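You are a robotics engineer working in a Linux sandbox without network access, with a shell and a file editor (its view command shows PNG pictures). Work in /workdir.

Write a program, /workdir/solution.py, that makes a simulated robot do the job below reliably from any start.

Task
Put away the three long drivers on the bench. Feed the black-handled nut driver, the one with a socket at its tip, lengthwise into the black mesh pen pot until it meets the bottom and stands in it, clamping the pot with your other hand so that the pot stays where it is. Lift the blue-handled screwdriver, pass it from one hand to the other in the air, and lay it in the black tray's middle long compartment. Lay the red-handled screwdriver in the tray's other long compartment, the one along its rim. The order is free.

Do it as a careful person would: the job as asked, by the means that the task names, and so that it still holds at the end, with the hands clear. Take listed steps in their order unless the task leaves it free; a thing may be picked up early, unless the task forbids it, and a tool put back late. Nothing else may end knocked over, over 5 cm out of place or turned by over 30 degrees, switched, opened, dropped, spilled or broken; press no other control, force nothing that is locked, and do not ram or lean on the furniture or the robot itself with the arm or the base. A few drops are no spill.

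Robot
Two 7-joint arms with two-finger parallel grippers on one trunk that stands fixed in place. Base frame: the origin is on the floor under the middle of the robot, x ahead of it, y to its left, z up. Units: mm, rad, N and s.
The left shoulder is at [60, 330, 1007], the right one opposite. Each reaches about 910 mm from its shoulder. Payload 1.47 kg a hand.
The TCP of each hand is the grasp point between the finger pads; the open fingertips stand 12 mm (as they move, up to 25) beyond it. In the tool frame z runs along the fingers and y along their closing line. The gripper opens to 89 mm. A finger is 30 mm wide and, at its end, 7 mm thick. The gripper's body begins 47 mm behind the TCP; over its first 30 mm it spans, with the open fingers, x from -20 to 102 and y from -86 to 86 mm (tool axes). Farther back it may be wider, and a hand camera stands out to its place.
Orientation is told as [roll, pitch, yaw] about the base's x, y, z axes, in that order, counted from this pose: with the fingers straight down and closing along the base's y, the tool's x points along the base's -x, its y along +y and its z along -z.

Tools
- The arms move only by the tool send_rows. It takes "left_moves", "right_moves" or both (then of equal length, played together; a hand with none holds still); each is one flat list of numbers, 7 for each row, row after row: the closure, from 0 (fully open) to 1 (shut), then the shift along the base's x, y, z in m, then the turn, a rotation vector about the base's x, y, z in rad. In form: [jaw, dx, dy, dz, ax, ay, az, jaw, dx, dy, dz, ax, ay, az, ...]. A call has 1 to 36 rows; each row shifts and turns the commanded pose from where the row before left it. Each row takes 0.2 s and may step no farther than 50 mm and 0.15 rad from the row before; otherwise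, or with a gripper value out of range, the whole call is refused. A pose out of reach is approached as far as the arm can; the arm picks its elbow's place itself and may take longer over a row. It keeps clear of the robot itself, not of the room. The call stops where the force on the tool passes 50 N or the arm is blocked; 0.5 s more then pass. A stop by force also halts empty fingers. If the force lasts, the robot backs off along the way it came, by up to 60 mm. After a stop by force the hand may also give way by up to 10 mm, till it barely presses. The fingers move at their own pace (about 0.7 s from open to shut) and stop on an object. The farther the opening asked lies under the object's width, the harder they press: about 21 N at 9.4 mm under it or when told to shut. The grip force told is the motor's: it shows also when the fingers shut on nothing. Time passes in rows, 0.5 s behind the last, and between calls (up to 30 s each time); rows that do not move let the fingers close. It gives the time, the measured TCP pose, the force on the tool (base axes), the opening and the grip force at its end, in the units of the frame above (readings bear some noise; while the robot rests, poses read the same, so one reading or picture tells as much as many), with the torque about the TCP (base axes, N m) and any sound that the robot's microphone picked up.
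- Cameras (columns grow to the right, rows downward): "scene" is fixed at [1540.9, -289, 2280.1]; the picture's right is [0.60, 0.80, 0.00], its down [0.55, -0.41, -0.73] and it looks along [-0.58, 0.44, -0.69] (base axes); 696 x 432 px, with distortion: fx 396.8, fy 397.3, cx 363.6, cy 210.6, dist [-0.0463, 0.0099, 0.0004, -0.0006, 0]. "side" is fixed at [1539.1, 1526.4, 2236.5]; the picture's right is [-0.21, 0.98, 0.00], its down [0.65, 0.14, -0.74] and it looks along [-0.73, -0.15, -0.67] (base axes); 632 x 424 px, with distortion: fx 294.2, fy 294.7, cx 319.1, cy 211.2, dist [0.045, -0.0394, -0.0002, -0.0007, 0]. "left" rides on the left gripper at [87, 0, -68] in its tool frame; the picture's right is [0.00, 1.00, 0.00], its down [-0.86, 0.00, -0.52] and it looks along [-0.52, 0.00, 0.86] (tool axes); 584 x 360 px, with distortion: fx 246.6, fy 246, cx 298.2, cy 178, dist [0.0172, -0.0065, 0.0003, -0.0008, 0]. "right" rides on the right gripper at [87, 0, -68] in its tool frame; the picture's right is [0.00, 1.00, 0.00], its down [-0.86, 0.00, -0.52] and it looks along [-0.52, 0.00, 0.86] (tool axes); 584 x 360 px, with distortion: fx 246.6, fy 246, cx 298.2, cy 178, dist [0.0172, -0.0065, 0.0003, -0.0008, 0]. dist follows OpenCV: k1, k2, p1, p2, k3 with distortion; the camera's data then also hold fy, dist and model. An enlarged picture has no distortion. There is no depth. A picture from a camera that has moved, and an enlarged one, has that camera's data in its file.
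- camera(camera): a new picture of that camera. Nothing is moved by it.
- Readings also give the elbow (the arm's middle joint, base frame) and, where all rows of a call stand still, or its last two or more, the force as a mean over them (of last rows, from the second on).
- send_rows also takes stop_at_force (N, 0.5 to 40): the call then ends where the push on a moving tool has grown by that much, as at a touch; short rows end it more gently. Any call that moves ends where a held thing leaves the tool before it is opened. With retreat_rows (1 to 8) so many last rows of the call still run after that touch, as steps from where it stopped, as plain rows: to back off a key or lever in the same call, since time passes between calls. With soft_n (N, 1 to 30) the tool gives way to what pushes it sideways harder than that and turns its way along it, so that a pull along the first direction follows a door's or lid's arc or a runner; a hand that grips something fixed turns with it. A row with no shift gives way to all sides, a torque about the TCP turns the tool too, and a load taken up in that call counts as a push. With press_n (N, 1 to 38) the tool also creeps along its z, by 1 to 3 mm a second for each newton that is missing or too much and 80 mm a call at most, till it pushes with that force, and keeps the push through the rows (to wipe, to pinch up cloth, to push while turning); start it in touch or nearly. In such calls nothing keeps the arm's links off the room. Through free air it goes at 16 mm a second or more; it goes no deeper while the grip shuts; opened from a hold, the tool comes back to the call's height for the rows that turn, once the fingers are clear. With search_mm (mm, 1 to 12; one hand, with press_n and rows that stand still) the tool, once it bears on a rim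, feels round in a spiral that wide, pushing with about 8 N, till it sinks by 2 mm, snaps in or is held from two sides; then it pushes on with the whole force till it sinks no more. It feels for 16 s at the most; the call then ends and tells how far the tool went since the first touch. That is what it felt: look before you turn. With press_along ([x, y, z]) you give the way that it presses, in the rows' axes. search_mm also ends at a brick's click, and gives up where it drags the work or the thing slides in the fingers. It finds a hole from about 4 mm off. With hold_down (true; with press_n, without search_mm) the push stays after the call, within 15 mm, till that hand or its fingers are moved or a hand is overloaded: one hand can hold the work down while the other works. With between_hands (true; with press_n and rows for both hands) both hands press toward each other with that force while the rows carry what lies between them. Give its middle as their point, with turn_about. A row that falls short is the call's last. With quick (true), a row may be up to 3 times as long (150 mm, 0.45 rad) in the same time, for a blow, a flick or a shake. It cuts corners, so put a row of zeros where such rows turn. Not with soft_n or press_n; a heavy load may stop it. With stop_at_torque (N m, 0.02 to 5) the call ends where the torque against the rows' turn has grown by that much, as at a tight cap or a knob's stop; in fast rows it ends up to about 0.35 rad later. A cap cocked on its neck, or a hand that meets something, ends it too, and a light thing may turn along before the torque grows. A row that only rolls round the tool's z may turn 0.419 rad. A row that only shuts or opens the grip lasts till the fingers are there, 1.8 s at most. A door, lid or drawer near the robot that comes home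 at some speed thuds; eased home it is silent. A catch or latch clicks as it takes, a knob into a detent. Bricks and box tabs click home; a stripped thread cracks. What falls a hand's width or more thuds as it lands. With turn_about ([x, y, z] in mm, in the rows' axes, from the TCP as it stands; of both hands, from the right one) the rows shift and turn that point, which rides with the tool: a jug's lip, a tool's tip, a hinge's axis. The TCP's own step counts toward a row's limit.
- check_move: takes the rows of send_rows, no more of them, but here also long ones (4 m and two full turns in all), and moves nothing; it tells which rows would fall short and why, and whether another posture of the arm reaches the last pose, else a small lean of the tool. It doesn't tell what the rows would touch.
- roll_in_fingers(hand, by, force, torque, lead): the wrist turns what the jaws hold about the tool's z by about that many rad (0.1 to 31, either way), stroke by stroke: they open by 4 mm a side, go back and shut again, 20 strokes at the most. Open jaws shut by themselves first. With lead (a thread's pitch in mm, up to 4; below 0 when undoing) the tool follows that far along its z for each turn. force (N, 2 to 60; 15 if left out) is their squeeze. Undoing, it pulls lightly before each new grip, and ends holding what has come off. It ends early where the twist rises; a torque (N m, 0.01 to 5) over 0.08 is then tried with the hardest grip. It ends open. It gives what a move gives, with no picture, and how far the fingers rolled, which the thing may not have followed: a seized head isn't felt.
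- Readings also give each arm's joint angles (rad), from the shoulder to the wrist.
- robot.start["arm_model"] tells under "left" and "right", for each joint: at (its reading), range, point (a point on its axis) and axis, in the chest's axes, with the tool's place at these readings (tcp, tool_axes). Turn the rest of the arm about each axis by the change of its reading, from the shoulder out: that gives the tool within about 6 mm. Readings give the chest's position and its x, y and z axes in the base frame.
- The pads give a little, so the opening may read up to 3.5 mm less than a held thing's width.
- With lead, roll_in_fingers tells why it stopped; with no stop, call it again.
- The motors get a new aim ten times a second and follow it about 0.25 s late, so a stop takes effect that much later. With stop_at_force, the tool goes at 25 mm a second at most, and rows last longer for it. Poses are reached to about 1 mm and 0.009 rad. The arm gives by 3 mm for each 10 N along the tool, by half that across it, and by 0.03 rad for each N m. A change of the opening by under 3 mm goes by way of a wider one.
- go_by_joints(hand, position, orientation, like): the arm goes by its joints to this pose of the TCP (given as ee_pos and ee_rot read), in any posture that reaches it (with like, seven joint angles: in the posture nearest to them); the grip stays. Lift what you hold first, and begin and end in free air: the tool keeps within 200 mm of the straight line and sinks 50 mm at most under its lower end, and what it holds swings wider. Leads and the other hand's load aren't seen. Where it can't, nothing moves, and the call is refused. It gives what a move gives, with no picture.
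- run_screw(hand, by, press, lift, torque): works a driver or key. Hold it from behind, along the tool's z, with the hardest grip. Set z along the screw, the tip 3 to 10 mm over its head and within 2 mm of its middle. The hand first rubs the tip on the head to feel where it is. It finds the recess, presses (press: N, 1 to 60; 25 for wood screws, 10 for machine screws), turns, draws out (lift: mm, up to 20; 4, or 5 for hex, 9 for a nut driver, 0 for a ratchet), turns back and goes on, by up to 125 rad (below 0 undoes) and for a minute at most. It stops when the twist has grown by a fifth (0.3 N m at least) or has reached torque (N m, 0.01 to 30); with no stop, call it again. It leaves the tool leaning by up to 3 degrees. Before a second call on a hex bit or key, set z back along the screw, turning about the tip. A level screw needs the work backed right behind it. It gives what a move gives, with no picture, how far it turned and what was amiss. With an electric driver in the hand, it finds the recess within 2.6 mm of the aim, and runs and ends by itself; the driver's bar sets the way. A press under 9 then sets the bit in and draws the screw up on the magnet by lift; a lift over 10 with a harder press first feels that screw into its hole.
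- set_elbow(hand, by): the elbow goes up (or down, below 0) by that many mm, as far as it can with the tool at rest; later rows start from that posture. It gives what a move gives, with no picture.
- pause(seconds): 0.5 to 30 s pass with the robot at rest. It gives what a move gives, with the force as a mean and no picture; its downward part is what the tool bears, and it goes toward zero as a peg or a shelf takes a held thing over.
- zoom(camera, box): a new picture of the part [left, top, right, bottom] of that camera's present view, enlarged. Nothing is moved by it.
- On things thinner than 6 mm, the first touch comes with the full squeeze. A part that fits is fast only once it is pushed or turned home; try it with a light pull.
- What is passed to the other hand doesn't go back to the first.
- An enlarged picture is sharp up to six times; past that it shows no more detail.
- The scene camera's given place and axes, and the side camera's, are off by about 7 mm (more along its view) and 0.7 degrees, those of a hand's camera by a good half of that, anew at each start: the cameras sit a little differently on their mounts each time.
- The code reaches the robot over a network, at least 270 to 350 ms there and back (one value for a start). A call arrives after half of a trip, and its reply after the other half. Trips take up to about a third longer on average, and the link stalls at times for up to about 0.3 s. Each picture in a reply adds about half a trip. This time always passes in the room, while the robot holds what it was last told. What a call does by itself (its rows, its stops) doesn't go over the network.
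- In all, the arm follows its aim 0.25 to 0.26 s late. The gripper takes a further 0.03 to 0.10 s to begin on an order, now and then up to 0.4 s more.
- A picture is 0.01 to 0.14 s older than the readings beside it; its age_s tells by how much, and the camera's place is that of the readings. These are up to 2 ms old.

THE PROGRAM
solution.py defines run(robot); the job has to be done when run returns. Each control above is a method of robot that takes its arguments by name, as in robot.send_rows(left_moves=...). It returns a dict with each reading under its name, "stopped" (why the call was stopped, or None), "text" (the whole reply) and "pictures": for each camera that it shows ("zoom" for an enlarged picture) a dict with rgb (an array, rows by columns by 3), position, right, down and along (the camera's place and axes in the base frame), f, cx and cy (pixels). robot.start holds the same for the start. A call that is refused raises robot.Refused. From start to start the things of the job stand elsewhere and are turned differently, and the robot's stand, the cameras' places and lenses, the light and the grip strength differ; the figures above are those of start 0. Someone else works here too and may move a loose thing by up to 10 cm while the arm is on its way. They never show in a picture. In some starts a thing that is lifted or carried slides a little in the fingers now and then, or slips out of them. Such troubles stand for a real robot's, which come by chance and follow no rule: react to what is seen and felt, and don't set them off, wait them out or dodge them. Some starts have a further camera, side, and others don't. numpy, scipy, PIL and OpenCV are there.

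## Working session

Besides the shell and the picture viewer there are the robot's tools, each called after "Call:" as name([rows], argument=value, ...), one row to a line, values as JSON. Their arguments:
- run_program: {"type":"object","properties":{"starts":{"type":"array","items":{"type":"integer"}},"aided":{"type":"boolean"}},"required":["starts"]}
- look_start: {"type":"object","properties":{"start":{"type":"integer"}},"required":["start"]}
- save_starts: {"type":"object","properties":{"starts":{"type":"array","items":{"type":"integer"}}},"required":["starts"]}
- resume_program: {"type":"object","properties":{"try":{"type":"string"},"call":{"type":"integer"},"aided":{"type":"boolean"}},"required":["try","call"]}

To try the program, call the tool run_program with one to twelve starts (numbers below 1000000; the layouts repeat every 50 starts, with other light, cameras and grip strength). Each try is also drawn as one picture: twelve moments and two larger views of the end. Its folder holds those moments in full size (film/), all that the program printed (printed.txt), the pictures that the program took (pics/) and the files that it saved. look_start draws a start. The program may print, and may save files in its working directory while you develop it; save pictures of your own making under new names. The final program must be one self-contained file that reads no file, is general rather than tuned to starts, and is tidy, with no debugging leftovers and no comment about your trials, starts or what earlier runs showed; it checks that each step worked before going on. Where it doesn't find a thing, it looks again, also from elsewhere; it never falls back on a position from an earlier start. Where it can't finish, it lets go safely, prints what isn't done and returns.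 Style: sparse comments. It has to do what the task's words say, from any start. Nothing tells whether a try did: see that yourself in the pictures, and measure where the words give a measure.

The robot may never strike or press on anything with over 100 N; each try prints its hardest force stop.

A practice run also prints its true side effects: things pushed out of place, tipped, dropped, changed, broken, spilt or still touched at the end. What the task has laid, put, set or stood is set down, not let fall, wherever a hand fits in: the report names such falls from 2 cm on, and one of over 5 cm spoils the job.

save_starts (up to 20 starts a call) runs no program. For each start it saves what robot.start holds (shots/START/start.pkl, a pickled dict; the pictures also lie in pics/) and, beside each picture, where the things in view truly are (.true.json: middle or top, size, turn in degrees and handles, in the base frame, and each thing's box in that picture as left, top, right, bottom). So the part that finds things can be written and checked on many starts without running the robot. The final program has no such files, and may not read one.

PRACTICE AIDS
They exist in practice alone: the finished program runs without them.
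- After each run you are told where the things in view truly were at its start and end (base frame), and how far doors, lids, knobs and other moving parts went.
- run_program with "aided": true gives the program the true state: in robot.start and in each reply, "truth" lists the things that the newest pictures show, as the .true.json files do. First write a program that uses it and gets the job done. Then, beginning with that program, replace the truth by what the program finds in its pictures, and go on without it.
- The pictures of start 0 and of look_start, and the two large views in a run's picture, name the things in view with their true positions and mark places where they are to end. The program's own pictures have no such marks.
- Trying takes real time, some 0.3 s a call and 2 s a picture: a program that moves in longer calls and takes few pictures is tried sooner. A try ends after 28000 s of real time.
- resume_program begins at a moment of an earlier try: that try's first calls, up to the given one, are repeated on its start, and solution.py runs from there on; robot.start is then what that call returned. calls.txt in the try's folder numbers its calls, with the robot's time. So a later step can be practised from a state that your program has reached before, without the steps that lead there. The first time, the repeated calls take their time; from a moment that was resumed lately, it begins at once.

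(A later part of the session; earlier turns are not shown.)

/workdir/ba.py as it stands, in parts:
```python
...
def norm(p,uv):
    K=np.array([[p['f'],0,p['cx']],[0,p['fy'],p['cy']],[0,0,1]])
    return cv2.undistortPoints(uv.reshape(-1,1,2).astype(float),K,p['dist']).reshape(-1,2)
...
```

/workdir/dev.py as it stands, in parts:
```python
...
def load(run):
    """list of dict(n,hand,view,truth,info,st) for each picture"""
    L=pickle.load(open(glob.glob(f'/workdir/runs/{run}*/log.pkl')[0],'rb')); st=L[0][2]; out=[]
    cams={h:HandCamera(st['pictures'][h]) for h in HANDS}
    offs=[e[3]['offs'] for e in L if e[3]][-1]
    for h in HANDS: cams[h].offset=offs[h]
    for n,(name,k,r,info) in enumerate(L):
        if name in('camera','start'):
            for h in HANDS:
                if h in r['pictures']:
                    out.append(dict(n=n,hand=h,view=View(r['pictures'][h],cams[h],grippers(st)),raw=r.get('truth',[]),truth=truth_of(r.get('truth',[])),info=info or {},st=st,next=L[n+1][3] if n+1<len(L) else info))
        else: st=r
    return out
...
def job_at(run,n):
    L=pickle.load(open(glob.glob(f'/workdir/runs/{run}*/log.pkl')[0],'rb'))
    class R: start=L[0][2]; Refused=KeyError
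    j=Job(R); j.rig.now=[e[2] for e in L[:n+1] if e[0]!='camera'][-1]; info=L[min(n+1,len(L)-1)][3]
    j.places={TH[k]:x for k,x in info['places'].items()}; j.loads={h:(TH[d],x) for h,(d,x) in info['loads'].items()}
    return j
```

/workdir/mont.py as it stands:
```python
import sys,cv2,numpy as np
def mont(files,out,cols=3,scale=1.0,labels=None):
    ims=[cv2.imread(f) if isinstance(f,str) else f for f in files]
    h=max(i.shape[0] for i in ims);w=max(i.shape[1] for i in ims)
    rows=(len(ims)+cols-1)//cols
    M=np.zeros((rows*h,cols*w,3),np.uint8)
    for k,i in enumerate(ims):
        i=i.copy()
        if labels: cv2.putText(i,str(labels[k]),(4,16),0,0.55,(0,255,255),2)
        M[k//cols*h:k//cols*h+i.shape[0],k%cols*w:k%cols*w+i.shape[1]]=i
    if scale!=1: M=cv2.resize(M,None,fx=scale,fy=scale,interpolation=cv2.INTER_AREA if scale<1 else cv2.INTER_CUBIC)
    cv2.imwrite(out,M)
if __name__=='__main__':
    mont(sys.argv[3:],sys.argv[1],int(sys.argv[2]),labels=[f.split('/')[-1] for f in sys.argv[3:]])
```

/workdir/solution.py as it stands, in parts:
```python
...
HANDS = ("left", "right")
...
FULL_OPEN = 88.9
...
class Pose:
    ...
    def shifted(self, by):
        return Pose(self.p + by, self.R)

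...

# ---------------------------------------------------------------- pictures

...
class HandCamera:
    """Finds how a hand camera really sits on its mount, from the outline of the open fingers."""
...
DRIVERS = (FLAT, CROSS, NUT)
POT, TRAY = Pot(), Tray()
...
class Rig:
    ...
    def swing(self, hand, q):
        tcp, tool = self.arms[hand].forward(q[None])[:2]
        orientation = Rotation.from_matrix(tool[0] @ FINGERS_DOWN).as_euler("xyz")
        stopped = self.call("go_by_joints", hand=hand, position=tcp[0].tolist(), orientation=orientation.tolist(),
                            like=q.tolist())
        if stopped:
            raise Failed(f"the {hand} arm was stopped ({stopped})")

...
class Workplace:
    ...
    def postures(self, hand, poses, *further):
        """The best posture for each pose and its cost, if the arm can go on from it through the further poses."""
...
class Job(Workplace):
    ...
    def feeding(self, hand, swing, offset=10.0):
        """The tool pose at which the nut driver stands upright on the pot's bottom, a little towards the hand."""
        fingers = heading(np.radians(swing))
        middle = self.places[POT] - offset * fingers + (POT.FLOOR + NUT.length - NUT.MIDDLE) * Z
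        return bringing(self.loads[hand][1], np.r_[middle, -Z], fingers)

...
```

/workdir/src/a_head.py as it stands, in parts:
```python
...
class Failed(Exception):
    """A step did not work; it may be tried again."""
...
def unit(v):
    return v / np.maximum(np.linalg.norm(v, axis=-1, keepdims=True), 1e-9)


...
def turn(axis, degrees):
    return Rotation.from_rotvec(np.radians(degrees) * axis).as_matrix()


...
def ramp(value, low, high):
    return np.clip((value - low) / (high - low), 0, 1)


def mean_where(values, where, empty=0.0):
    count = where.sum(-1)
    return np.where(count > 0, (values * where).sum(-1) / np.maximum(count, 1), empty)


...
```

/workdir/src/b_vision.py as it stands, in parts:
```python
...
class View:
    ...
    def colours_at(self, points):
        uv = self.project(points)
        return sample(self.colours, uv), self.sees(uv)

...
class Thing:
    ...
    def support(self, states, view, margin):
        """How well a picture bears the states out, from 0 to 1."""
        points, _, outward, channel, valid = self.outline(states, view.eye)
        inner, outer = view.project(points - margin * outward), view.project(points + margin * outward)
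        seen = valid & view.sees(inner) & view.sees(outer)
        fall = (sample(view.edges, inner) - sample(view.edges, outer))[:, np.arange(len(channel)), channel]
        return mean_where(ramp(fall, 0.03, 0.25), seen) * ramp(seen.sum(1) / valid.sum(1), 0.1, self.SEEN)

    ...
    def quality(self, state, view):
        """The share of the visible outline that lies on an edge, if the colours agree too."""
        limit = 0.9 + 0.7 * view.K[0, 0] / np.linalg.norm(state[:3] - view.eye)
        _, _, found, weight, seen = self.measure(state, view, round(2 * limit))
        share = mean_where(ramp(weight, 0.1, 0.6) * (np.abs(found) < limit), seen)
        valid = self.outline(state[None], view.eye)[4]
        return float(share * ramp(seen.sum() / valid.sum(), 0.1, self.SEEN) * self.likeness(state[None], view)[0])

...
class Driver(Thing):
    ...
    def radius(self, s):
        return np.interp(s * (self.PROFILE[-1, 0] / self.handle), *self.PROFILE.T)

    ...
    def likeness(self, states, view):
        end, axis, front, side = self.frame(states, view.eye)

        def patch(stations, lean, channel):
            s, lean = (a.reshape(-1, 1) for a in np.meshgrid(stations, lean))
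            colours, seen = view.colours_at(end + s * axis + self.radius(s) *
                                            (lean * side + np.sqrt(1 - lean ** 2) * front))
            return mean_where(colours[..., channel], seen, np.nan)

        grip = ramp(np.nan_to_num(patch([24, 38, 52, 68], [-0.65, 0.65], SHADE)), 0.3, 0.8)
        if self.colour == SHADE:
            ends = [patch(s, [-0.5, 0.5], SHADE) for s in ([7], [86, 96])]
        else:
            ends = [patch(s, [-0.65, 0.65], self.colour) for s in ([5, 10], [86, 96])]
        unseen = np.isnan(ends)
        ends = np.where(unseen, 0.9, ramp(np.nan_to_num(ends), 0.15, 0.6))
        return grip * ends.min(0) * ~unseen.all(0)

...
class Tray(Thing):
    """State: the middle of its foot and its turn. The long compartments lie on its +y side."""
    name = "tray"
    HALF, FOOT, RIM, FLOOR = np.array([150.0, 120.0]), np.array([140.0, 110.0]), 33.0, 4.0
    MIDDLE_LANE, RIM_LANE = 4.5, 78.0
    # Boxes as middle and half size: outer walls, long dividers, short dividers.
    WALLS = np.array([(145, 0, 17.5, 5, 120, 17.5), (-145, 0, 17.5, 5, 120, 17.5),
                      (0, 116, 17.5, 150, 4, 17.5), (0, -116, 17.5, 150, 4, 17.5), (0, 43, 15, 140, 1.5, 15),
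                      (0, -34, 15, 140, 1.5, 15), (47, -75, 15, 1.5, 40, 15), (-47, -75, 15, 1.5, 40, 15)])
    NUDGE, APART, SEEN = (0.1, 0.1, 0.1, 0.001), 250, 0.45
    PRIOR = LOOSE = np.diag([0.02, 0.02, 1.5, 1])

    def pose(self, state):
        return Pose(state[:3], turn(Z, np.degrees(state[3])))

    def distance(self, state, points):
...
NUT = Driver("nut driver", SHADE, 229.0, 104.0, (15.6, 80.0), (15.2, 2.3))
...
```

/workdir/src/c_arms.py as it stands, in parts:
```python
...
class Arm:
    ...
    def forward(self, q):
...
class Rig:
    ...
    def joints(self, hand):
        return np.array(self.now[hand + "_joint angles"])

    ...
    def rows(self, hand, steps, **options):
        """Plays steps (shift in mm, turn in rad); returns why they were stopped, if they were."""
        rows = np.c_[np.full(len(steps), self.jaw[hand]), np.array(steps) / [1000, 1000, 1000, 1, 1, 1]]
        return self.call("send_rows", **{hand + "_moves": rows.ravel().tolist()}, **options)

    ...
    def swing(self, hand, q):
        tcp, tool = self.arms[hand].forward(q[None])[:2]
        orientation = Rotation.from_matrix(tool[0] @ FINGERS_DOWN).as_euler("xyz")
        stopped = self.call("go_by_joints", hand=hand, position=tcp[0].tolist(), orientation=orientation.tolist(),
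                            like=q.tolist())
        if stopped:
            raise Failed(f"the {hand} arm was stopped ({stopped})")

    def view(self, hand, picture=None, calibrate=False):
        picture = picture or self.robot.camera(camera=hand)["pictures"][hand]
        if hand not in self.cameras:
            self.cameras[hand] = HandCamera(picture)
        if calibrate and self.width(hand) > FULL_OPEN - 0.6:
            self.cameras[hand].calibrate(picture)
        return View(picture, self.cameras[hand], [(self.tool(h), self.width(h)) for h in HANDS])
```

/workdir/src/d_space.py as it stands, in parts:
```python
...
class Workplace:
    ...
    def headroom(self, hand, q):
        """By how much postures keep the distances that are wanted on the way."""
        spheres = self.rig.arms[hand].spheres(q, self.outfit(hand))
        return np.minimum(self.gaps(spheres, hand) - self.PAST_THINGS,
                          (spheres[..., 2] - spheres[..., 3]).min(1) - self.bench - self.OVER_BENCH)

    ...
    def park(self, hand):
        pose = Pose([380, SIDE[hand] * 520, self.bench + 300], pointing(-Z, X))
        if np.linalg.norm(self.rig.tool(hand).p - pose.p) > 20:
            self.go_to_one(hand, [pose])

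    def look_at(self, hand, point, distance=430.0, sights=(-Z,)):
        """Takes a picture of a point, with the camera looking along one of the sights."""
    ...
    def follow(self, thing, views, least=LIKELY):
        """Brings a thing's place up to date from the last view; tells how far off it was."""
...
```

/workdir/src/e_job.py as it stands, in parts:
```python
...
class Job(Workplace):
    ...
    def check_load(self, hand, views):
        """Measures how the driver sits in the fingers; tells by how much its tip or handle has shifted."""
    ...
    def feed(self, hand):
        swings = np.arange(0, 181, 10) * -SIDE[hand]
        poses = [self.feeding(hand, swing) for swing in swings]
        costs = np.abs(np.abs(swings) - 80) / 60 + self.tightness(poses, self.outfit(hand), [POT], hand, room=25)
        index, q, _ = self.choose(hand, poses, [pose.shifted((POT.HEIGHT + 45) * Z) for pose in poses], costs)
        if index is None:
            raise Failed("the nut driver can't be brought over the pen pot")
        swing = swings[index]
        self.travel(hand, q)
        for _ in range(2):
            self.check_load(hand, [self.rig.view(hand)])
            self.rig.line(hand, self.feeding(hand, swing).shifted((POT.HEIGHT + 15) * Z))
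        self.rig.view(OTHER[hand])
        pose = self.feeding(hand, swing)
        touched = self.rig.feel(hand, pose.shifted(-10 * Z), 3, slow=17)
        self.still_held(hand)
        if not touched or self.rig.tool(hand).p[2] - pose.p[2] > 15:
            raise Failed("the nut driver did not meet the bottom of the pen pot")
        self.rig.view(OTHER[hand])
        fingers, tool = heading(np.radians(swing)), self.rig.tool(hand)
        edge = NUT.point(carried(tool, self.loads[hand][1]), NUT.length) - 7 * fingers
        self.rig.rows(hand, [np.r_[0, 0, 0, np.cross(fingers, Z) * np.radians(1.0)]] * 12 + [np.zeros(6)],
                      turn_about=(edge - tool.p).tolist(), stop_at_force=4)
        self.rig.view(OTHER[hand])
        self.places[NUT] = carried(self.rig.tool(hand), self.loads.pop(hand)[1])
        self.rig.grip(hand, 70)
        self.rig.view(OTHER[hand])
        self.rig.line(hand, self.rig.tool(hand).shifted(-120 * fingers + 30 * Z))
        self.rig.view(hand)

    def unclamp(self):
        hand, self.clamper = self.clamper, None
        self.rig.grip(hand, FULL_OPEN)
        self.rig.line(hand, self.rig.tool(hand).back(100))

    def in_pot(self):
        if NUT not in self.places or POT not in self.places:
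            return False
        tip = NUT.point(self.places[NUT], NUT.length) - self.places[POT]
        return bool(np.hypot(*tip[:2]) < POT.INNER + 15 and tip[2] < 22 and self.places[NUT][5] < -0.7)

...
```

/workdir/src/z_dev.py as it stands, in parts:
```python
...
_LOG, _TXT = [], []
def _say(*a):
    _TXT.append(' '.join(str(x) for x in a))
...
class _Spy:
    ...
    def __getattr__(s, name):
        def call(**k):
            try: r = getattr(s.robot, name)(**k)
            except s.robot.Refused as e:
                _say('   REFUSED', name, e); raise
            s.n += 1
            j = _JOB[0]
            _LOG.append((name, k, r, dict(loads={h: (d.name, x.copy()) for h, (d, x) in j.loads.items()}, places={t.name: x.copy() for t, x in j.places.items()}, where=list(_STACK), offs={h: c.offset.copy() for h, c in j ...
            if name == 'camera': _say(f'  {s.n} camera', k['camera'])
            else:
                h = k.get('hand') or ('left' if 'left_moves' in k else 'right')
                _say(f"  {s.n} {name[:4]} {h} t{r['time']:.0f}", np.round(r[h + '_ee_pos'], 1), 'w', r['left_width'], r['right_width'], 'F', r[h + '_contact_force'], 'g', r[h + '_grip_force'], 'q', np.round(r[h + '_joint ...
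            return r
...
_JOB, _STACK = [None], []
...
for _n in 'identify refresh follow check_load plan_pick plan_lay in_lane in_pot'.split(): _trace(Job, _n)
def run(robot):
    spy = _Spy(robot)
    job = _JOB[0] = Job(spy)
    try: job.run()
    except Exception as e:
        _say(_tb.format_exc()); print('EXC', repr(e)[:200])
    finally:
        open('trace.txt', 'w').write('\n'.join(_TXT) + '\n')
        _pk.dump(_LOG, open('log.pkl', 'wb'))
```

```bash
cd /workdir && cat runs/010_start0/trace.txt | cut -c1-200 | head -190; ls runs/010_start0; cat t_show.py
```

```text
> survey()
  1 go_b left t4 [ 426.8  230.3 1090.3] w 88.9 88.9 F [-1.2, -0.2, -0.2] g 0.1 q [ 0.2 -0.6  0.1  2.3 -0.   1.1  0.3] 
  2 camera left
  3 go_b right t9 [ 427.2 -230.4 1090. ] w 88.9 88.9 F [-0.2, 0.3, 0.0] g 0.1 q [ 0.2 -0.6  0.1  2.3 -0.   1.1  0.3] 
  4 camera right
= identify(tray,[View,View,View,View]) -> True [ 556.87 -319.5   749.75    0.  ] cpu1.1
= identify(pen pot,[View,View,View,View]) -> True [609.51 -15.15 750.1 ] cpu0.3
= identify(blue screwdriver,[View,View,View,View]) -> True [549.82 164.71 764.57   0.01   1.    -0.05] cpu0.3
= identify(red screwdriver,[View,View,View,View]) -> True [467.17 229.46 764.06   0.05  -1.    -0.06] cpu0.3
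= identify(nut driver,[View,View,View,View]) -> True [635.02 394.23 765.01  -0.05  -1.    -0.04] cpu4.4
> stow(red screwdriver)
> pick(red screwdriver,{'right': 0, 'left': 4},[89.00,33.00])
= plan_pick(red screwdriver,{'right': 0, 'left': 4},[89.00,33.00]) -> [right,[89.00,-1,0,0,40.35],[ 0.78  0.68  0.16  1.27 -0.07  1.16 -0.7 ]]  cpu0.1
  5 go_b left t18 [ 380.6  519.8 1050.1] w 88.9 88.9 F [0.5, 0.5, 0.5] g 0.0 q [-0.4 -0.4 -0.1  2.2 -0.1  1.3 -0.5] 
  6 go_b right t22 [469.8 184.2 908.2] w 88.9 88.9 F [0.7, 0.2, -0.8] g 0.1 q [ 0.8  0.7  0.2  1.3 -0.1  1.2 -0.7] 
  7 send right t24 [469.6 184.3 908.4] w 88.9 40.5 F [-0.1, 0.1, 0.1] g 0.1 q [ 0.8  0.7  0.2  1.3 -0.1  1.2 -0.7] 
  8 camera right
= follow(red screwdriver,[View]) -> 0.54 [467.39 229.82 764.17   0.05  -1.    -0.06] cpu0.0
= refresh(View,[red screwdriver]) -> False  cpu0.0
  9 send right t27 [468.8 189.  827.2] w 88.9 40.5 F [0.5, -0.2, -0.4] g 0.0 q [ 0.8  0.8  0.2  1.3 -0.1  1.  -0.7] 
  10 camera right
= follow(red screwdriver,[View,View]) -> 0.31 [467.58 229.7  764.3    0.05  -1.    -0.05] cpu0.1
= refresh(View,[red screwdriver]) -> False  cpu0.0
  11 send right t31 [468.9 191.9 778.3] w 88.9 40.5 F [0.3, -0.1, -0.3] g 0.1 q [ 0.8  0.9  0.2  1.4 -0.1  0.9 -0.7] 
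  12 send right t33 [469.  191.8 778.5] w 88.9 27.7 F [-0.2, 0.8, 0.3] g 20.6 q [ 0.8  0.9  0.2  1.4 -0.1  0.9 -0.7] 
  13 send right t36 [469.5 191.2 908.9] w 88.9 27.7 F [0.3, 0.0, 0.4] g 21.0 q [ 0.8  0.7  0.2  1.2 -0.1  1.2 -0.7] 
  14 camera right
= check_load(right,[View]) -> 0.00 [37.05  0.21 16.33 -1.    0.   -0.  ] cpu0.0
> lay(right)
= plan_lay(right) -> [[-1,0,0,0],[ 0.14  0.17  0.04  2.02 -0.02  0.9   0.19]]  cpu0.1
  15 go_b right t39 [ 567.7 -242.3  912.3] w 88.9 27.7 F [-0.8, -0.2, -0.7] g 21.1 q [ 0.1  0.2  0.   2.  -0.   0.9  0.2] 
  16 camera right
= check_load(right,[View]) -> 3.25 [37.5  -1.93 15.44 -1.   -0.   -0.01] cpu0.1
= follow(tray,[View]) -> 6.54 [ 550.39 -319.2   750.56   -0.  ] cpu0.0
= plan_lay(right,[-1]) -> [[-1,0,2,0],[ 0.14  0.14  0.04  2.05 -0.02  0.89  0.19]]  cpu0.1
  17 send right t42 [ 561.7 -241.2  831. ] w 88.9 27.7 F [-0.2, -0.1, -0.6] g 20.4 q [ 0.1  0.3  0.   2.1 -0.   0.7  0.2] 
  18 camera right
= check_load(right,[View]) -> 0.00 [37.5  -1.93 15.44 -1.   -0.   -0.01] cpu0.0
= follow(tray,[View]) -> 0.44 [ 550.38 -319.27  750.92    0.  ] cpu0.3
  19 send right t44 [ 561.3 -240.6  826.3] w 88.9 27.7 F [-0.2, -0.2, -1.2] g 20.7 q [ 0.1  0.3  0.   2.1 -0.   0.7  0.2] 
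  20 send right t48 [ 560.9 -238.9  782.5] w 88.9 27.7 F [0.2, 0.6, -0.1] g 20.6 q [ 0.2  0.4  0.   2.2 -0.1  0.5  0.2] stopped in row 16 (right hand): the force on the tool changed by as much as was 
  21 send right t50 [ 560.9 -238.9  782.5] w 88.9 36.4 F [-0.1, 0.2, 0.3] g 0.0 q [ 0.2  0.4  0.   2.2 -0.1  0.5  0.2] 
  22 send right t53 [ 551.7 -238.9  911. ] w 88.9 36.4 F [-0.3, -0.2, -0.2] g 0.0 q [ 0.2  0.1  0.   2.1 -0.   0.9  0.2] 
  23 send right t55 [ 551.6 -238.9  910.8] w 88.9 88.8 F [0.3, 0.0, 0.9] g 0.0 q [ 0.2  0.1  0.   2.1 -0.   0.9  0.2] 
  24 camera right
= follow(red screwdriver,[View],0.30) -> 2.51 [ 599.58 -234.9   768.28   -1.     -0.     -0.06] cpu0.5
= in_lane(red screwdriver) -> True  cpu0.0
> stow(blue screwdriver)
> pick(blue screwdriver,{'left': 0},[89.00,33.00])
= plan_pick(blue screwdriver,{'left': 0},[89.00,33.00]) -> [left,[89.00,-1,0,0,40.00],[ 0.16  0.17  0.07  2.01  0.04  0.95 -1.38]]  cpu0.1
  25 go_b right t58 [ 379.5 -519.9 1050.3] w 88.9 88.8 F [0.2, -0.4, -0.6] g 0.0 q [-0.4 -0.4 -0.1  2.2 -0.1  1.3 -0.5] 
  26 go_b left t61 [550.2 208.2 908. ] w 88.9 88.8 F [-0.4, -0.1, 0.0] g 0.0 q [ 0.2  0.2  0.1  2.   0.   0.9 -1.4] 
  27 send left t63 [550.1 208.2 907.9] w 40.3 88.8 F [0.0, -0.6, -0.5] g 0.1 q [ 0.2  0.2  0.1  2.   0.   0.9 -1.4] 
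  28 camera left
= follow(blue screwdriver,[View]) -> 1.14 [549.01 165.42 764.93   0.01   1.    -0.05] cpu0.0
= refresh(View,[blue screwdriver]) -> False  cpu0.0
  29 send left t66 [548.7 206.2 827.2] w 40.3 88.8 F [-0.1, 0.1, -0.9] g 0.1 q [ 0.2  0.3  0.1  2.1  0.   0.7 -1.4] 
  30 camera left
= follow(blue screwdriver,[View,View]) -> 0.41 [549.16 165.27 764.58   0.01   1.    -0.05] cpu0.0
= refresh(View,[blue screwdriver]) -> False  cpu0.0
  31 send left t70 [551.5 202.4 778.6] w 40.3 88.8 F [-0.5, -0.2, -1.1] g 0.1 q [ 0.2  0.4  0.1  2.1  0.   0.6 -1.4] 
  32 send left t72 [551.4 202.3 778.9] w 27.7 88.8 F [-0.6, 0.4, 0.3] g 20.9 q [ 0.2  0.4  0.1  2.1  0.   0.6 -1.4] 
  33 send left t75 [549.7 203.4 909.4] w 27.7 88.8 F [-0.4, -0.3, -0.2] g 20.9 q [ 0.1  0.2  0.1  2.   0.   1.  -1.4] 
  34 camera left
= check_load(left,[View]) -> 2.32 [36.41  1.   15.98 -1.    0.    0.02] cpu0.1
> hand_over(left)
  35 send right t78 [ 379.9 -520.  1050.1] w 27.7 60.0 F [0.2, 0.4, 0.4] g 0.1 q [-0.4 -0.4 -0.1  2.2 -0.1  1.3 -0.5] 
  36 go_b left t81 [465.6 169.1 915. ] w 0.0 60.0 F [1.2, 0.9, 0.1] g 16.1 q [0.1 0.3 0.  1.9 0.5 1.5 0.3] stopped (left hand): the held thing left the tool; the commanded pose is now the measured 
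! hand_over(left) Failed('the left arm was stopped (stopped (left hand): the held thing left the tool; the commanded pose is now the measured one)')
! stow(blue screwdriver) Failed('the left arm was stopped (stopped (left hand): the held thing left the tool; the commanded pose is now the measured one)')
> withdraw()
> stow(blue screwdriver)
> search(blue screwdriver)
  37 send left t83 [466.  166.6 914.8] w 88.9 60.0 F [0.5, 0.4, -0.8] g 0.0 q [0.1 0.3 0.  1.9 0.5 1.5 0.3] 
  38 go_b left t86 [ 402.6  169.3 1090.1] w 88.9 60.0 F [0.0, 0.4, -0.7] g 0.0 q [ 0.3 -0.6  0.2  2.3 -0.1  1.1  0.5] 
  39 camera left
= refresh(View) -> False  cpu0.0
= identify(blue screwdriver,[View]) -> True [514.18 174.49 765.08  -0.52   0.85  -0.05] cpu0.2
> pick(blue screwdriver,{'left': 0},[89.00,33.00])
= plan_pick(blue screwdriver,{'left': 0},[89.00,33.00]) -> [left,[89.00,-1,0,0,40.00],[ 0.2  -0.02  0.06  2.26  0.04  0.88 -0.8 ]]  cpu0.1
  40 go_b left t89 [491.3 212.2 907.2] w 88.9 60.0 F [0.5, 0.5, 0.0] g 0.0 q [ 0.2 -0.   0.   2.3  0.   0.9 -0.8] 
  41 send left t91 [491.1 212.  907.4] w 39.6 60.0 F [0.1, 0.7, 1.0] g 0.0 q [ 0.2 -0.   0.   2.3  0.   0.9 -0.8] 
  42 camera left
= follow(blue screwdriver,[View]) -> 0.40 [514.02 174.81 764.92  -0.52   0.85  -0.05] cpu0.0
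= follow(nut driver,[View],0.66) -> 25.26 [636.79 382.99 758.87   0.1   -0.89  -0.44] cpu0.3
= refresh(View,[blue screwdriver]) -> True  cpu0.3
= plan_pick(blue screwdriver,{'left': 0},[89.00,33.00]) -> [left,[89.00,-1,0,0,40.00],[ 0.2  -0.03  0.06  2.26  0.04  0.88 -0.8 ]]  cpu0.1
  43 go_b left t93 [491.1 212.  907.4] w 39.6 60.0 F [0.4, -0.4, 0.4] g 0.1 q [ 0.2 -0.   0.   2.3  0.   0.9 -0.8] 
  44 send left t94 [491.1 212.  907.4] w 39.6 60.0 F [0.0, -0.3, 0.5] g 0.1 q [ 0.2 -0.   0.   2.3  0.   0.9 -0.8] 
  45 camera left
= follow(blue screwdriver,[View]) -> 0.03 [514.03 174.8  764.92  -0.52   0.85  -0.05] cpu0.0
= refresh(View,[blue screwdriver]) -> False  cpu0.0
  46 send left t97 [493.5 210.1 827.5] w 39.6 60.0 F [-0.4, -0.3, -0.8] g 0.1 q [ 0.2  0.1  0.   2.3  0.   0.6 -0.8] 
  47 camera left
= follow(blue screwdriver,[View,View]) -> 0.44 [513.88 174.94 764.6   -0.52   0.85  -0.05] cpu0.1
! follow(nut driver,[View],0.66) Lost('the nut driver is not where it was')
= refresh(View,[blue screwdriver]) -> False  cpu0.3
  48 send left t102 [494.9 206.7 779.4] w 39.6 60.0 F [-0.5, 0.3, -0.1] g 0.1 q [ 0.2  0.3  0.   2.3  0.   0.5 -0.8] 
  49 send left t104 [494.8 206.6 779.4] w 27.9 60.0 F [-0.8, 0.1, 0.4] g 20.7 q [ 0.2  0.3  0.   2.3  0.   0.5 -0.8] 
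  50 send left t107 [494.  206.1 909.4] w 27.9 60.0 F [-0.2, 0.6, -0.3] g 20.3 q [ 0.2 -0.   0.   2.2  0.   0.9 -0.8] 
  51 camera left
= check_load(left,[View]) -> 1.58 [35.97  0.3  16.79 -1.    0.01  0.01] cpu0.1
> hand_over(left)
  52 send right t109 [ 379.9 -519.9 1050.1] w 27.9 60.0 F [-0.3, -0.5, -0.3] g 0.0 q [-0.4 -0.4 -0.1  2.2 -0.1  1.3 -0.5] 
  53 go_b left t112 [428.9 155.3 929.4] w 27.9 60.0 F [-1.0, 0.3, -0.5] g 20.8 q [ 0.1  0.1 -0.   2.2  0.7  1.4  0.8] 
  54 go_b left t115 [506.2 127.2 920.2] w 27.1 60.0 F [-0.1, 0.4, -0.9] g 21.3 q [-0.2  0.5  0.1  2.2  1.5  1.6  2.1] 
  55 go_b right t118 [450.9 -24.8 919.6] w 27.1 60.0 F [0.1, 0.5, 0.5] g 0.1 q [ 0.   0.3  0.1  2.4  1.7  1.5 -1.1] 
  56 camera left
  57 camera right
= check_load(left,[View,View]) -> 3.24 [37.8   0.09 15.97 -1.   -0.   -0.  ] cpu0.1
  58 send right t122 [449.3  45.9 918.8] w 27.1 60.0 F [0.0, 0.1, -0.9] g 0.0 q [ 0.1  0.4  0.2  2.3  1.8  1.4 -1.2] 
  59 camera left
  60 camera right
= check_load(left,[View,View]) -> 1.33 [37.77  0.1  15.68 -1.    0.    0.01] cpu0.1
  61 send right t126 [448.2  97.4 920.7] w 27.1 60.0 F [-0.3, 0.9, -0.9] g 0.1 q [ 0.2  0.4  0.3  2.2  1.9  1.3 -1.2] 
  62 send right t128 [448.2  96.9 920.8] w 27.1 32.6 F [0.0, 0.0, -0.2] g 21.4 q [ 0.2  0.4  0.3  2.2  1.9  1.3 -1.2] 
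  63 send left t130 [505.3 127.1 920. ] w 60.0 32.6 F [0.4, 0.0, -0.3] g 0.0 q [-0.2  0.5  0.1  2.2  1.5  1.6  2.1] 
  64 send left t133 [506.2 237.3 919.8] w 60.0 32.6 F [-0.2, -0.1, 1.3] g 0.1 q [-0.3  0.5 -0.   2.1  1.3  1.8  2.1] 
  65 go_b left t137 [ 379.8  520.2 1049.8] w 60.0 32.6 F [0.2, -0.8, -0.5] g 0.2 q [-0.4 -0.4 -0.1  2.2 -0.   1.3 -0.5] 
  66 camera right
= check_load(right,[View]) -> 7.94 [21.9  -0.27 12.43  1.    0.01 -0.04] cpu0.1
> lay(right)
= plan_lay(right) -> [[1,0,0,0],[ 0.03 -0.05  0.01  2.24  0.    1.04  0.02]]  cpu0.1
  67 go_b right t140 [425.1 -64.9 953.4] w 60.0 32.6 F [0.0, -0.1, -0.2] g 21.2 q [ 0.1  0.1  0.1  2.2  0.9  1.3 -0.4] 
  68 go_b right t142 [ 475.  -315.7  914.4] w 60.0 31.9 F [0.3, -0.1, -2.0] g 20.8 q [ 0.  -0.1  0.   2.2  0.   1.   0. ] 
  69 camera right
= check_load(right,[View]) -> 4.70 [21.05 -0.49 11.94  1.   -0.   -0.01] cpu0.1
= follow(tray,[View]) -> 2.94 [ 550.39 -316.36  750.55   -0.  ] cpu0.0
= plan_lay(right,[1]) -> [[1,0,0,0],[ 0.03 -0.07  0.01  2.27  0.    1.    0.04]]  cpu0.1
  70 send right t145 [ 476.1 -311.2  832.6] w 60.0 31.9 F [0.7, 0.1, -1.5] g 20.5 q [ 0.   0.1  0.   2.4 -0.   0.8  0. ] 
  71 camera right
= check_load(right,[View]) -> 2.18 [21.15 -0.6  11.66  1.    0.   -0.02] cpu0.1
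= follow(tray,[View]) -> 4.61 [ 554.99 -316.26  750.79    0.  ] cpu0.0
  72 send right t147 [ 480.5 -313.1  827.7] w 60.0 31.9 F [0.2, -0.3, 0.1] g 20.9 q [0.  0.1 0.  2.3 0.  0.8 0. ] 
  73 send right t151 [ 479.  -312.6  784.6] w 60.0 31.9 F [0.1, -0.4, -0.4] g 20.7 q [0.  0.2 0.  2.4 0.  0.6 0. ] stopped in row 15 (right hand): the force on the tool changed by as much as was asked
  74 send right t152 [ 478.9 -312.6  784.3] w 60.0 41.3 F [-0.3, 0.1, 0.2] g 0.1 q [0.  0.2 0.  2.4 0.  0.6 0. ] 
  75 send right t156 [ 489.2 -313.2  914. ] w 60.0 41.3 F [-0.2, 0.1, -0.1] g 0.1 q [ 0.  -0.   0.   2.2  0.   1.   0. ] 
  76 send right t158 [ 489.1 -313.3  913.7] w 60.0 88.7 F [-0.2, -0.4, -0.1] g 0.0 q [ 0.  -0.   0.   2.2  0.   1.   0. ] 
  77 camera right
= follow(blue screwdriver,[View],0.30) -> 3.68 [ 498.88 -314.61  769.11    1.      0.01   -0.05] cpu0.0
= in_lane(blue screwdriver) -> True  cpu0.0
> stand()
> pick(nut driver,{'left': 0, 'right': 6},[33.00])
= plan_pick(nut driver,{'left': 0, 'right': 6},[33.00]) -> [left,[33.00,1,0,0,48.54],[ 0.15  0.52 -0.01  1.56 -0.46  1.22 -1.12]]  cpu0.1
  78 go_b right t160 [ 379.3 -520.2 1049.8] w 60.0 88.7 F [0.0, 0.9, -0.2] g 0.0 q [-0.4 -0.4 -0.1  2.2 -0.1  1.3 -0.5] 
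  79 go_b left t162 [642.4 336.3 898.2] w 60.0 88.7 F [0.6, -0.2, -0.3] g 0.1 q [ 0.1  0.5  0.   1.6 -0.5  1.2 -1.1] 
  80 send left t164 [642.2 336.4 898.5] w 48.1 88.7 F [0.3, 0.9, -0.9] g 0.0 q [ 0.1  0.5  0.   1.6 -0.5  1.2 -1.1] 
  81 camera left
= follow(nut driver,[View]) -> 25.85 [635.72 396.03 763.27  -0.06  -1.    -0.04] cpu0.1
= refresh(View,[nut driver]) -> False  cpu0.0
= plan_pick(nut driver,{'left': 0, 'right': 6},[33.00]) -> [left,[33.00,1,0,0,48.54],[-0.13  0.42  0.01  1.66 -0.05  1.05 -1.72]]  cpu0.1
  82 go_b left t167 [636.4 407.9 907.5] w 48.1 88.7 F [-0.3, 0.2, -0.2] g 0.1 q [-0.2  0.4  0.   1.7 -0.1  1.1 -1.7] 
  83 send left t170 [637.  409.3 907.5] w 48.1 88.7 F [-0.5, 0.2, -0.2] g 0.1 q [-0.2  0.4  0.   1.7 -0.1  1.1 -1.7] 
  84 camera left
= follow(nut driver,[View]) -> 1.91 [635.9  395.86 765.16  -0.05  -1.    -0.04] cpu0.0
= refresh(View,[nut driver]) -> False  cpu0.0
  85 send left t173 [635.7 412.6 828.4] w 48.1 88.7 F [0.2, 0.2, 1.3] g 0.0 q [-0.2  0.5  0.   1.7 -0.1  0.9 -1.7] 
  86 camera left
= follow(nut driver,[View,View]) -> 0.34 [635.82 395.57 765.    -0.06  -1.    -0.04] cpu0.0
= refresh(View,[nut driver]) -> False  cpu0.0
  87 send left t177 [637.5 412.6 779.9] w 48.1 88.7 F [0.6, 0.0, -0.3] g 0.0 q [-0.2  0.6  0.   1.8 -0.1  0.8 -1.7] 
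  88 send left t179 [637.5 412.6 779.9] w 33.3 88.7 F [0.9, 1.2, 0.4] g 21.1 q [-0.2  0.6  0.   1.8 -0.1  0.8 -1.7] 
  89 send left t182 [637.4 412.9 910.5] w 33.3 88.7 F [0.3, -0.8, -1.1] g 20.3 q [-0.2  0.4  0.1  1.6 -0.1  1.1 -1.7] 
  90 camera left
= check_load(left,[View]) -> 0.00 [17.65  0.71 14.24  1.   -0.    0.  ] cpu0.0
> clamp(right)
  91 send right t184 [ 379.7 -519.7 1050.2] w 33.3 88.7 F [0.4, -0.8, 0.2] g 0.2 q [-0.4 -0.4 -0.1  2.2 -0.1  1.3 -0.5] 
  92 go_b right t187 [ 578.4 -131.8  913.9] w 33.3 88.7 F [-0.2, 0.0, -0.6] g 0.1 q [-0.1  0.3  0.1  2.2  1.6  1.2 -2.5] 
  93 camera right
= follow(pen pot,[View]) -> 1.66 [609.92 -15.07 751.71] cpu0.0
  94 send right t190 [593.4 -80.  852.6] w 33.3 88.7 F [-0.7, 0.3, -1.2] g 0.0 q [-0.   0.5  0.2  2.1  1.7  1.1 -2.6] 
  95 camera right
= follow(pen pot,[View,View]) -> 0.69 [609.99 -15.48 752.26] cpu0.0
  96 send right t194 [607.6 -20.2 835.9] w 33.3 88.7 F [-0.5, 0.9, -0.1] g 0.0 q [ 0.1  0.6  0.2  1.9  1.8  1.  -2.6] 
  97 send right t196 [607.7 -20.5 835.5] w 33.3 79.3 F [-0.8, 0.7, 2.0] g 21.1 q [ 0.1  0.7  0.2  1.9  1.8  1.  -2.6] 
> feed(left)
   REFUSED go_by_joints it found no way there; nothing moved
! feed(left) Failed('go_by_joints was refused: it found no way there; nothing moved')
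! stand() Failed('go_by_joints was refused: it found no way there; nothing moved')
> withdraw()
  98 send right t198 [607.7 -20.5 835.5] w 33.3 88.7 F [0.1, 0.3, 0.7] g 0.1 q [ 0.1  0.7  0.2  1.9  1.8  1.  -2.6] 
  99 send right t201 [ 583.3 -113.5  861.1] w 33.3 88.7 F [-0.6, 0.4, -0.2] g 0.0 q [-0.1  0.5  0.1  2.1  1.7  1.2 -2.6] 
> stand()
> clamp(right)
  100 send right t203 [ 583.3 -113.3  861.1] w 33.3 88.7 F [-0.3, 0.5, 0.9] g 0.1 q [-0.1  0.5  0.1  2.1  1.7  1.2 -2.6] 
  101 go_b right t204 [ 578.4 -132.1  917.1] w 33.3 88.7 F [0.7, -0.3, -0.1] g 0.1 q [-0.1  0.3  0.1  2.2  1.6  1.2 -2.5] 
  102 camera right
= follow(pen pot,[View]) -> 1.02 [609.17 -14.87 752.4 ] cpu0.0
  103 send right t207 [591.7 -79.5 851.3] w 33.3 88.7 F [-0.1, 0.1, 0.3] g 0.1 q [-0.   0.5  0.2  2.1  1.7  1.1 -2.6] 
  104 camera right
calls.txt
film
film.png
log.pkl
pics
printed.txt
solution.py
trace.txt
from dev import *
P=load(sys.argv[1]); want=[int(a) for a in sys.argv[2:]]
ims=[];lab=[]
TH={t.name:t for t in (*DRIVERS,POT,TRAY)}
for p in P:
    if p['n'] in want or not want:
        nx=p['next']; fits=[(TH[k],x) for k,x in nx['places'].items()]
        fits+=[(TH[d],carried(tool(p['st'],h),x)) for h,(d,x) in nx['loads'].items()]
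        ims.append(draw(p['view'],fits)); lab.append(f"{p['n']} {p['hand']} {'/'.join(p['info'].get('where',[])[-1:])}")
mont(ims,'v/a.png',min(len(ims),3 if len(ims)<=12 else 4),labels=lab,scale=1 if len(ims)<=12 else .8)
```

View /workdir/start0/pics/000_scene.png

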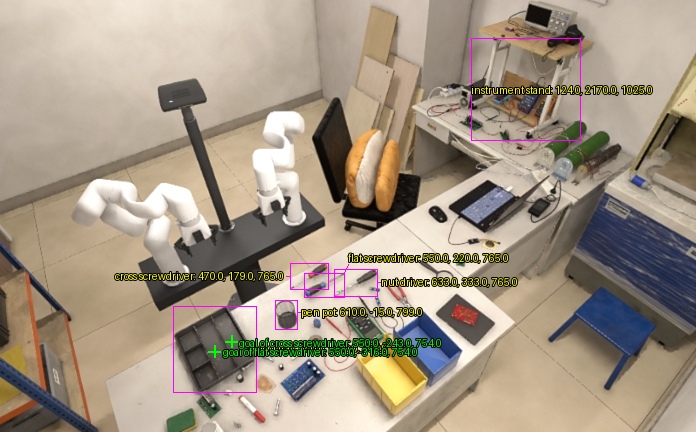

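```bash
cd /workdir && sed -n 88,102p runs/010_start0/calls.txt | cut -c1-220; cat > t_x.py <<'E'
from dev import *
j=job_at('010',97)
arm=j.rig.arms['left']; a=j.rig.joints('left'); b=np.array([0.08,.27,.13,1.92,1.77,1.24,.91])
path=a+np.linspace(0,1,11)[:,None]*(b-a)
tcp,tool=arm.forward(path)[:2]
line=tcp[0]+np.linspace(0,1,11)[:,None]*(tcp[-1]-tcp[0])
print(np.c_[tcp,np.linalg.norm(tcp-line,axis=1),j.headroom('left',path)])
print(arm.low,arm.high)
print(j.rig.now['text'])
E
python t_x.py
```

```text
88 178.8 s send_rows
89 182.0 s send_rows
90 182.3 s camera
91 184.1 s send_rows
92 187.4 s go_by_joints
93 187.7 s camera
94 190.3 s send_rows
95 190.6 s camera
96 194.5 s send_rows
97 196.3 s send_rows
98 198.5 s send_rows
99 201.3 s send_rows
100 202.9 s send_rows
101 204.2 s go_by_joints
102 204.5 s camera
[[ 636.64  413.6   909.91    0.     53.98]
 [ 630.33  360.13  907.76   24.57   50.29]
 [ 624.18  307.01  911.34   44.24   52.26]
 [ 618.4   255.34  920.56   58.69   61.9 ]
 [ 613.21  206.17  935.1    67.66   76.25]
 [ 608.86  160.51  954.44   70.96   96.83]
 [ 605.58  119.22  977.87   68.45   93.39]
 [ 603.58   83.05 1004.52   60.08   71.25]
 [ 603.02   52.59 1033.41   45.84   54.68]
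 [ 603.99   28.23 1063.43   25.78   14.23]
 [ 606.48   10.2  1093.46    0.     11.78]]
[-3.05 -2.02 -3.05 -0.05 -3.05 -1.66 -3.05] [3.05 2.06 3.05 3.16 3.05 3.11 3.05]
time: 196.3
left_ee_pos: [637.3, 412.9, 910.3]
left_ee_rot: [0.0, -0.042, 1.513]
left_contact_force: [0.2, 0.6, -1.3]
left_mean force: [-0.04, 0.14, -0.96]
left_torque: [0.09, -0.01, 0.0]
left_width: 33.3
left_grip_force: 21.0
left_joint angles: [-0.18, 0.422, 0.061, 1.651, -0.077, 1.065, -1.716]
left_elbow: [224.9, 357.5, 1252.9]
right_ee_pos: [607.7, -20.5, 835.5]
right_ee_rot: [-0.017, 1.316, -1.852]
right_contact_force: [-0.8, 0.7, 2.0]
right_mean force: [-0.01, -0.03, 0.49]
right_torque: [0.06, 0.05, 0.01]
right_width: 79.3
right_grip_force: 21.1
right_joint angles: [0.052, 0.653, 0.204, 1.941, 1.798, 1.004, -2.613]
right_elbow: [276.0, -306.2, 1208.2]
right joints allow a turn about the tool's z of: [5.585, -0.349]
chest position: [-0.1, -0.0, 1007.0]
chest axes: [[1.0, 0.0, 0.0], [0.0, 1.0, 0.0], [0.0, 0.0, 1.0]]
```

```bash
cd /workdir && cat > resume.py <<'E'
"""resume.py RUN N file_with_body : builds solution.py that resumes from call N of RUN and runs the body (job, robot)"""
import sys,glob,pickle,base64,subprocess
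run,n=sys.argv[1],int(sys.argv[2]); body=open(sys.argv[3]).read()
L=pickle.load(open(glob.glob(f'/workdir/runs/{run}*/log.pkl')[0],'rb'))
st=L[0][2]; info=L[min(n+1,len(L)-1)][3]
keep={k:v for k,v in st.items() if k not in('pictures','truth')}
import numpy as np
keep['pictures']={h:{k:(np.zeros((1,1,3),np.uint8) if k=='rgb' else v) for k,v in st['pictures'][h].items()} for h in('left','right')}
now={k:v for k,v in [e[2] for e in L[:n+1] if e[0]!='camera'][-1].items() if k not in('pictures','truth')}
blob=base64.b64encode(pickle.dumps((keep,now,info,st['pictures']['left']['rgb'].shape))).decode()
src=''.join(open(f).read() for f in sorted(glob.glob('/workdir/src/*.py')))
src+=f'''
import base64 as _b
def _body(job, robot):
'''+''.join('    '+l+'\n' for l in body.splitlines())+f'''
def run(robot):
    st, now, info, shape = _pk.loads(_b.b64decode("{blob}"))
    for p in st['pictures'].values(): p['rgb'] = np.zeros(shape, np.uint8)
    class R:
        start, Refused = st, robot.Refused
        def __getattr__(s, name): return getattr(robot, name)
    spy = _Spy(R()); spy.n = {n}
    job = _JOB[0] = Job(spy)
    TH = {{t.name: t for t in (*DRIVERS, POT, TRAY)}}
    job.rig.now = now
    _LOG.extend([('pad', {{}}, now, info)] * {n})
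    job.places = {{TH[k]: x for k, x in info['places'].items()}}
    job.loads = {{h: (TH[d], x) for h, (d, x) in info['loads'].items()}}
    job.rig.jaw = dict(info.get('jaw', {{h: 1.0 if now[h + '_grip_force'] > 5 else 1 - now[h + '_width'] / FULL_OPEN for h in HANDS}}))
    job.bench = info.get('bench', job.bench)
    for h in HANDS:
        job.rig.cameras[h] = HandCamera(st['pictures'][h]); job.rig.cameras[h].offset = info['offs'][h]
        job.rig.cameras[h].calibrate = lambda p: None
    try: _body(job, spy)
    except Exception as e:
        _say(_tb.format_exc()); print('EXC', repr(e)[:200])
    finally:
        open('trace.txt', 'w').write('\\n'.join(_TXT) + '\\n')
        _pk.dump(_LOG, open('log.pkl', 'wb'))
'''
open('/workdir/solution.py','w').write(src); compile(src,'s','exec'); print('ok')
E
python - <<'E'
import re
s=open('/workdir/src/z_dev.py').read()
s=s.replace("where=list(_STACK),","where=list(_STACK), jaw=dict(j.rig.jaw), bench=j.bench,")
s=s.replace("            if name == 'camera': _say(f'  {s.n} camera', k['camera'])\n","            if name in ('camera', 'zoom'): _say(f'  {s.n} camera', k['camera'])\n            elif name == 'check_move': _say(f'  {s.n} check', r['text'][:300])\n")
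open('/workdir/src/z_dev.py','w').write(s)
E
cat > b1.txt <<'E'
job.rig.jaw['right'] = 1 - 60 / FULL_OPEN
pose = job.feeding('left', -80)
for up, back in ((143, 0), (143, 20), (143, 40), (143, 70), (143, 110), (143, 160)):
    q, cost = job.postures('left', [pose.shifted(up * Z).back(back)])
    try:
        job.rig.swing('left', q[0]); print(up, back, 'ok', job.headroom('left', q)); break
    except Failed as e: print(up, back, e, job.headroom('left', q))
robot.camera(camera='scene')
E
python resume.py 010 97 b1.txt
```

```text
ok
```

Call:
resume_program(try="010_start0", call=97, aided=true)

```text
start 0: the program ran to its end; ended at 204 s after 6 calls; force stops 0; side effects: pen pot is still touched; nut driver is still touched; picture: runs/011_start0/film.png
truly, at the start (base frame, mm): pen pot middle [610.0, -15.0, 799.0], turned 78.0 degrees; nut driver middle [633.0, 333.0, 765.0], turned -93.0 degrees; instrument stand middle [124.0, 2170.0, 1025.0], turned 0.0 degrees; flat screwdriver middle [550.0, 220.0, 765.0], turned 90.0 degrees; tool tray top [550.0, -316.0, 754.0], turned 0.0 degrees; cross screwdriver middle [470.0, 179.0, 765.0], turned -87.0 degrees; tool tray top [550.0, -243.0, 754.0], turned 0.0 degrees; tool tray middle [550.0, -320.0, 767.0], turned 0.0 degrees
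truly, at the end (base frame, mm): pen pot middle [609.0, -15.0, 799.0], turned 79.0 degrees; nut driver middle [587.0, 105.0, 1012.0], turned 100.0 degrees; instrument stand middle [124.0, 2170.0, 1025.0], turned 0.0 degrees; flat screwdriver middle [553.0, -314.0, 762.0], turned 2.0 degrees; tool tray top [550.0, -313.0, 754.0], turned 0.0 degrees; cross screwdriver middle [549.0, -236.0, 769.0], turned -179.0 degrees; tool tray top [550.0, -240.0, 754.0], turned 0.0 degrees; 10 ohm cement resistor middle [720.0, -40.0, 755.0], turned 65.0 degrees; tall capacitor middle [708.0, -110.0, 765.0], turned -90.0 degrees; block battery middle [710.0, 75.0, 774.0], turned 30.0 degrees; insulating tape middle [775.0, 25.0, 759.0], turned 0.0 degrees; 47 ohm cement resistor middle [775.0, -65.0, 755.0], turned 100.0 degrees; bolt middle [715.0, -165.0, 759.0], turned 25.0 degrees; red test prod middle [742.0, 129.0, 756.0], turned 9.0 degrees; slim capacitor middle [785.0, -140.0, 762.0], turned -50.0 degrees; bolt middle [701.0, -240.0, 759.0], turned 95.0 degrees
truly, parts that move: green multimeter dial turns from -90 (shut) to 90 (open) degrees: -90 at the start, -90 to -90 on the way, -90 at the end; top bench drawer slides from 0 (shut) to 360 (open) mm: 0 at the start, 0 to 0 on the way, 0 at the end
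143 0 go_by_joints was refused: it found no way there; nothing moved [9.1]
143 20 go_by_joints was refused: it found no way there; nothing moved [11.04]
143 40 go_by_joints was refused: it found no way there; nothing moved [11.97]
143 70 go_by_joints was refused: it found no way there; nothing moved [24.53]
143 110 ok [54.28]
```

```bash
cd /workdir && python - <<'E'
def sub(f,a,b,n=1):
    s=open(f).read(); assert s.count(a)>=1,(f,a); open(f,'w').write(s.replace(a,b) if n==0 else s.replace(a,b,n))
V,A,S,J,D=['src/'+x for x in('b_vision.py','c_arms.py','d_space.py','e_job.py','z_dev.py')]
sub(V,"ramp(seen.sum(1) / valid.sum(1), 0.1, self.SEEN)","ramp(mean_where(seen, valid), 0.1, self.SEEN)")
sub(V,"ramp(seen.sum() / valid.sum(), 0.1, self.SEEN)","ramp(mean_where(seen, valid), 0.1, self.SEEN)")
sub(V,"""            colours, seen = view.colours_at(end + s * axis + self.radius(s) *
                                            (lean * side + np.sqrt(1 - lean ** 2) * front))
            return mean_where(colours[..., channel], seen, np.nan)
""","""            radial = lean * side + np.sqrt(1 - lean ** 2) * front
            points = end + s * axis + self.radius(s) * radial
            normal = unit(radial - (self.radius(s + 0.5) - self.radius(s - 0.5)) * axis)
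            colours, seen = view.colours_at(points)
            return mean_where(colours[..., channel], seen & (np.sum(normal * unit(view.eye - points), -1) > 0.25), np.nan)
""")
sub(V,"for s in ([7], [86, 96])]","for s in ([9, 14], [86, 96])]")
sub(V,"MIDDLE_LANE, RIM_LANE = 4.5, 78.0","MIDDLE_LANE, RIM_LANE = 4.5, 76.5")
sub(V,"(0, 116, 17.5, 150, 4, 17.5), (0, -116, 17.5, 150, 4, 17.5)","(0, 114.5, 17.5, 150, 5.5, 17.5), (0, -114.5, 17.5, 150, 5.5, 17.5)")
sub(A,'''        stopped = self.call("go_by_joints", hand=hand, position=tcp[0].tolist(), orientation=orientation.tolist(),
                            like=q.tolist())
        if stopped:
            raise Failed(f"the {hand} arm was stopped ({stopped})")
''','''        try:
            stopped = self.call("go_by_joints", hand=hand, position=tcp[0].tolist(), orientation=orientation.tolist(),
                                like=q.tolist())
        except Failed:
            stopped = self.trace(hand, q)
        if stopped or np.linalg.norm(self.tool(hand).p - tcp[0]) > 15:
            raise Failed(f"the {hand} arm did not get there")

    def trace(self, hand, q):
        """Follows by rows the tool's way of a move by the joints."""
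        here = self.joints(hand)
        for count in (12, 22, 35, 70, 140):
            shares = 0.5 - 0.5 * np.cos(np.linspace(0, np.pi, count + 1))[:, None]
            tcp, tool = self.arms[hand].forward(here + shares * (q - here))[:2]
            steps = np.c_[np.diff(tcp, axis=0), Rotation.from_matrix(tool[1:] @ tool[:-1].swapaxes(1, 2)).as_rotvec()]
            if np.linalg.norm(steps.reshape(-1, 2, 3), axis=2).max(0) @ [1 / 45, 1 / 0.14] < 1:
                break
        for first in range(0, count, 35):
            if stopped := self.rows(hand, steps[first:first + 35]):
                return stopped
        return None
''')
sub(J,"[pose.shifted((POT.HEIGHT + 45) * Z) for pose in poses]","[pose.shifted((POT.HEIGHT + 30) * Z).back(140) for pose in poses]")
sub(J,'''        for _ in range(2):
            self.check_load(hand, [self.rig.view(hand)])
            self.rig.line(hand, self.feeding(hand, swing).shifted((POT.HEIGHT + 15) * Z))
''','''        for height in (30, 15):
            self.check_load(hand, [self.rig.view(hand)])
            self.rig.line(hand, self.feeding(hand, swing).shifted((POT.HEIGHT + height) * Z))
''')
sub(D,"                _say('   REFUSED', name, e); raise\n","                s.n += 1; _LOG.append(('pad', {}, _JOB[0].rig.now, _LOG[-1][3])); _say(f'  {s.n} REFUSED', name, e); raise\n")
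E
cat > b1.txt <<'E'
job.rig.jaw['right'] = 1 - 60 / FULL_OPEN
job.clamper = 'right'
job.feed('left')
robot.camera(camera='scene')
job.unclamp()
robot.pause(seconds=3)
job.park('left')
sights = [turn(Z, swing) @ [0, 0.7, -1] for swing in (0, 30, -30)]
view = job.look_at('right', job.places[POT] + 130 * Z, 280, sights)
job.follow(POT, [view])
job.follow(NUT, [view], 0.3)
job.in_pot()
E
python resume.py 010 97 b1.txt
```

```text
ok
```

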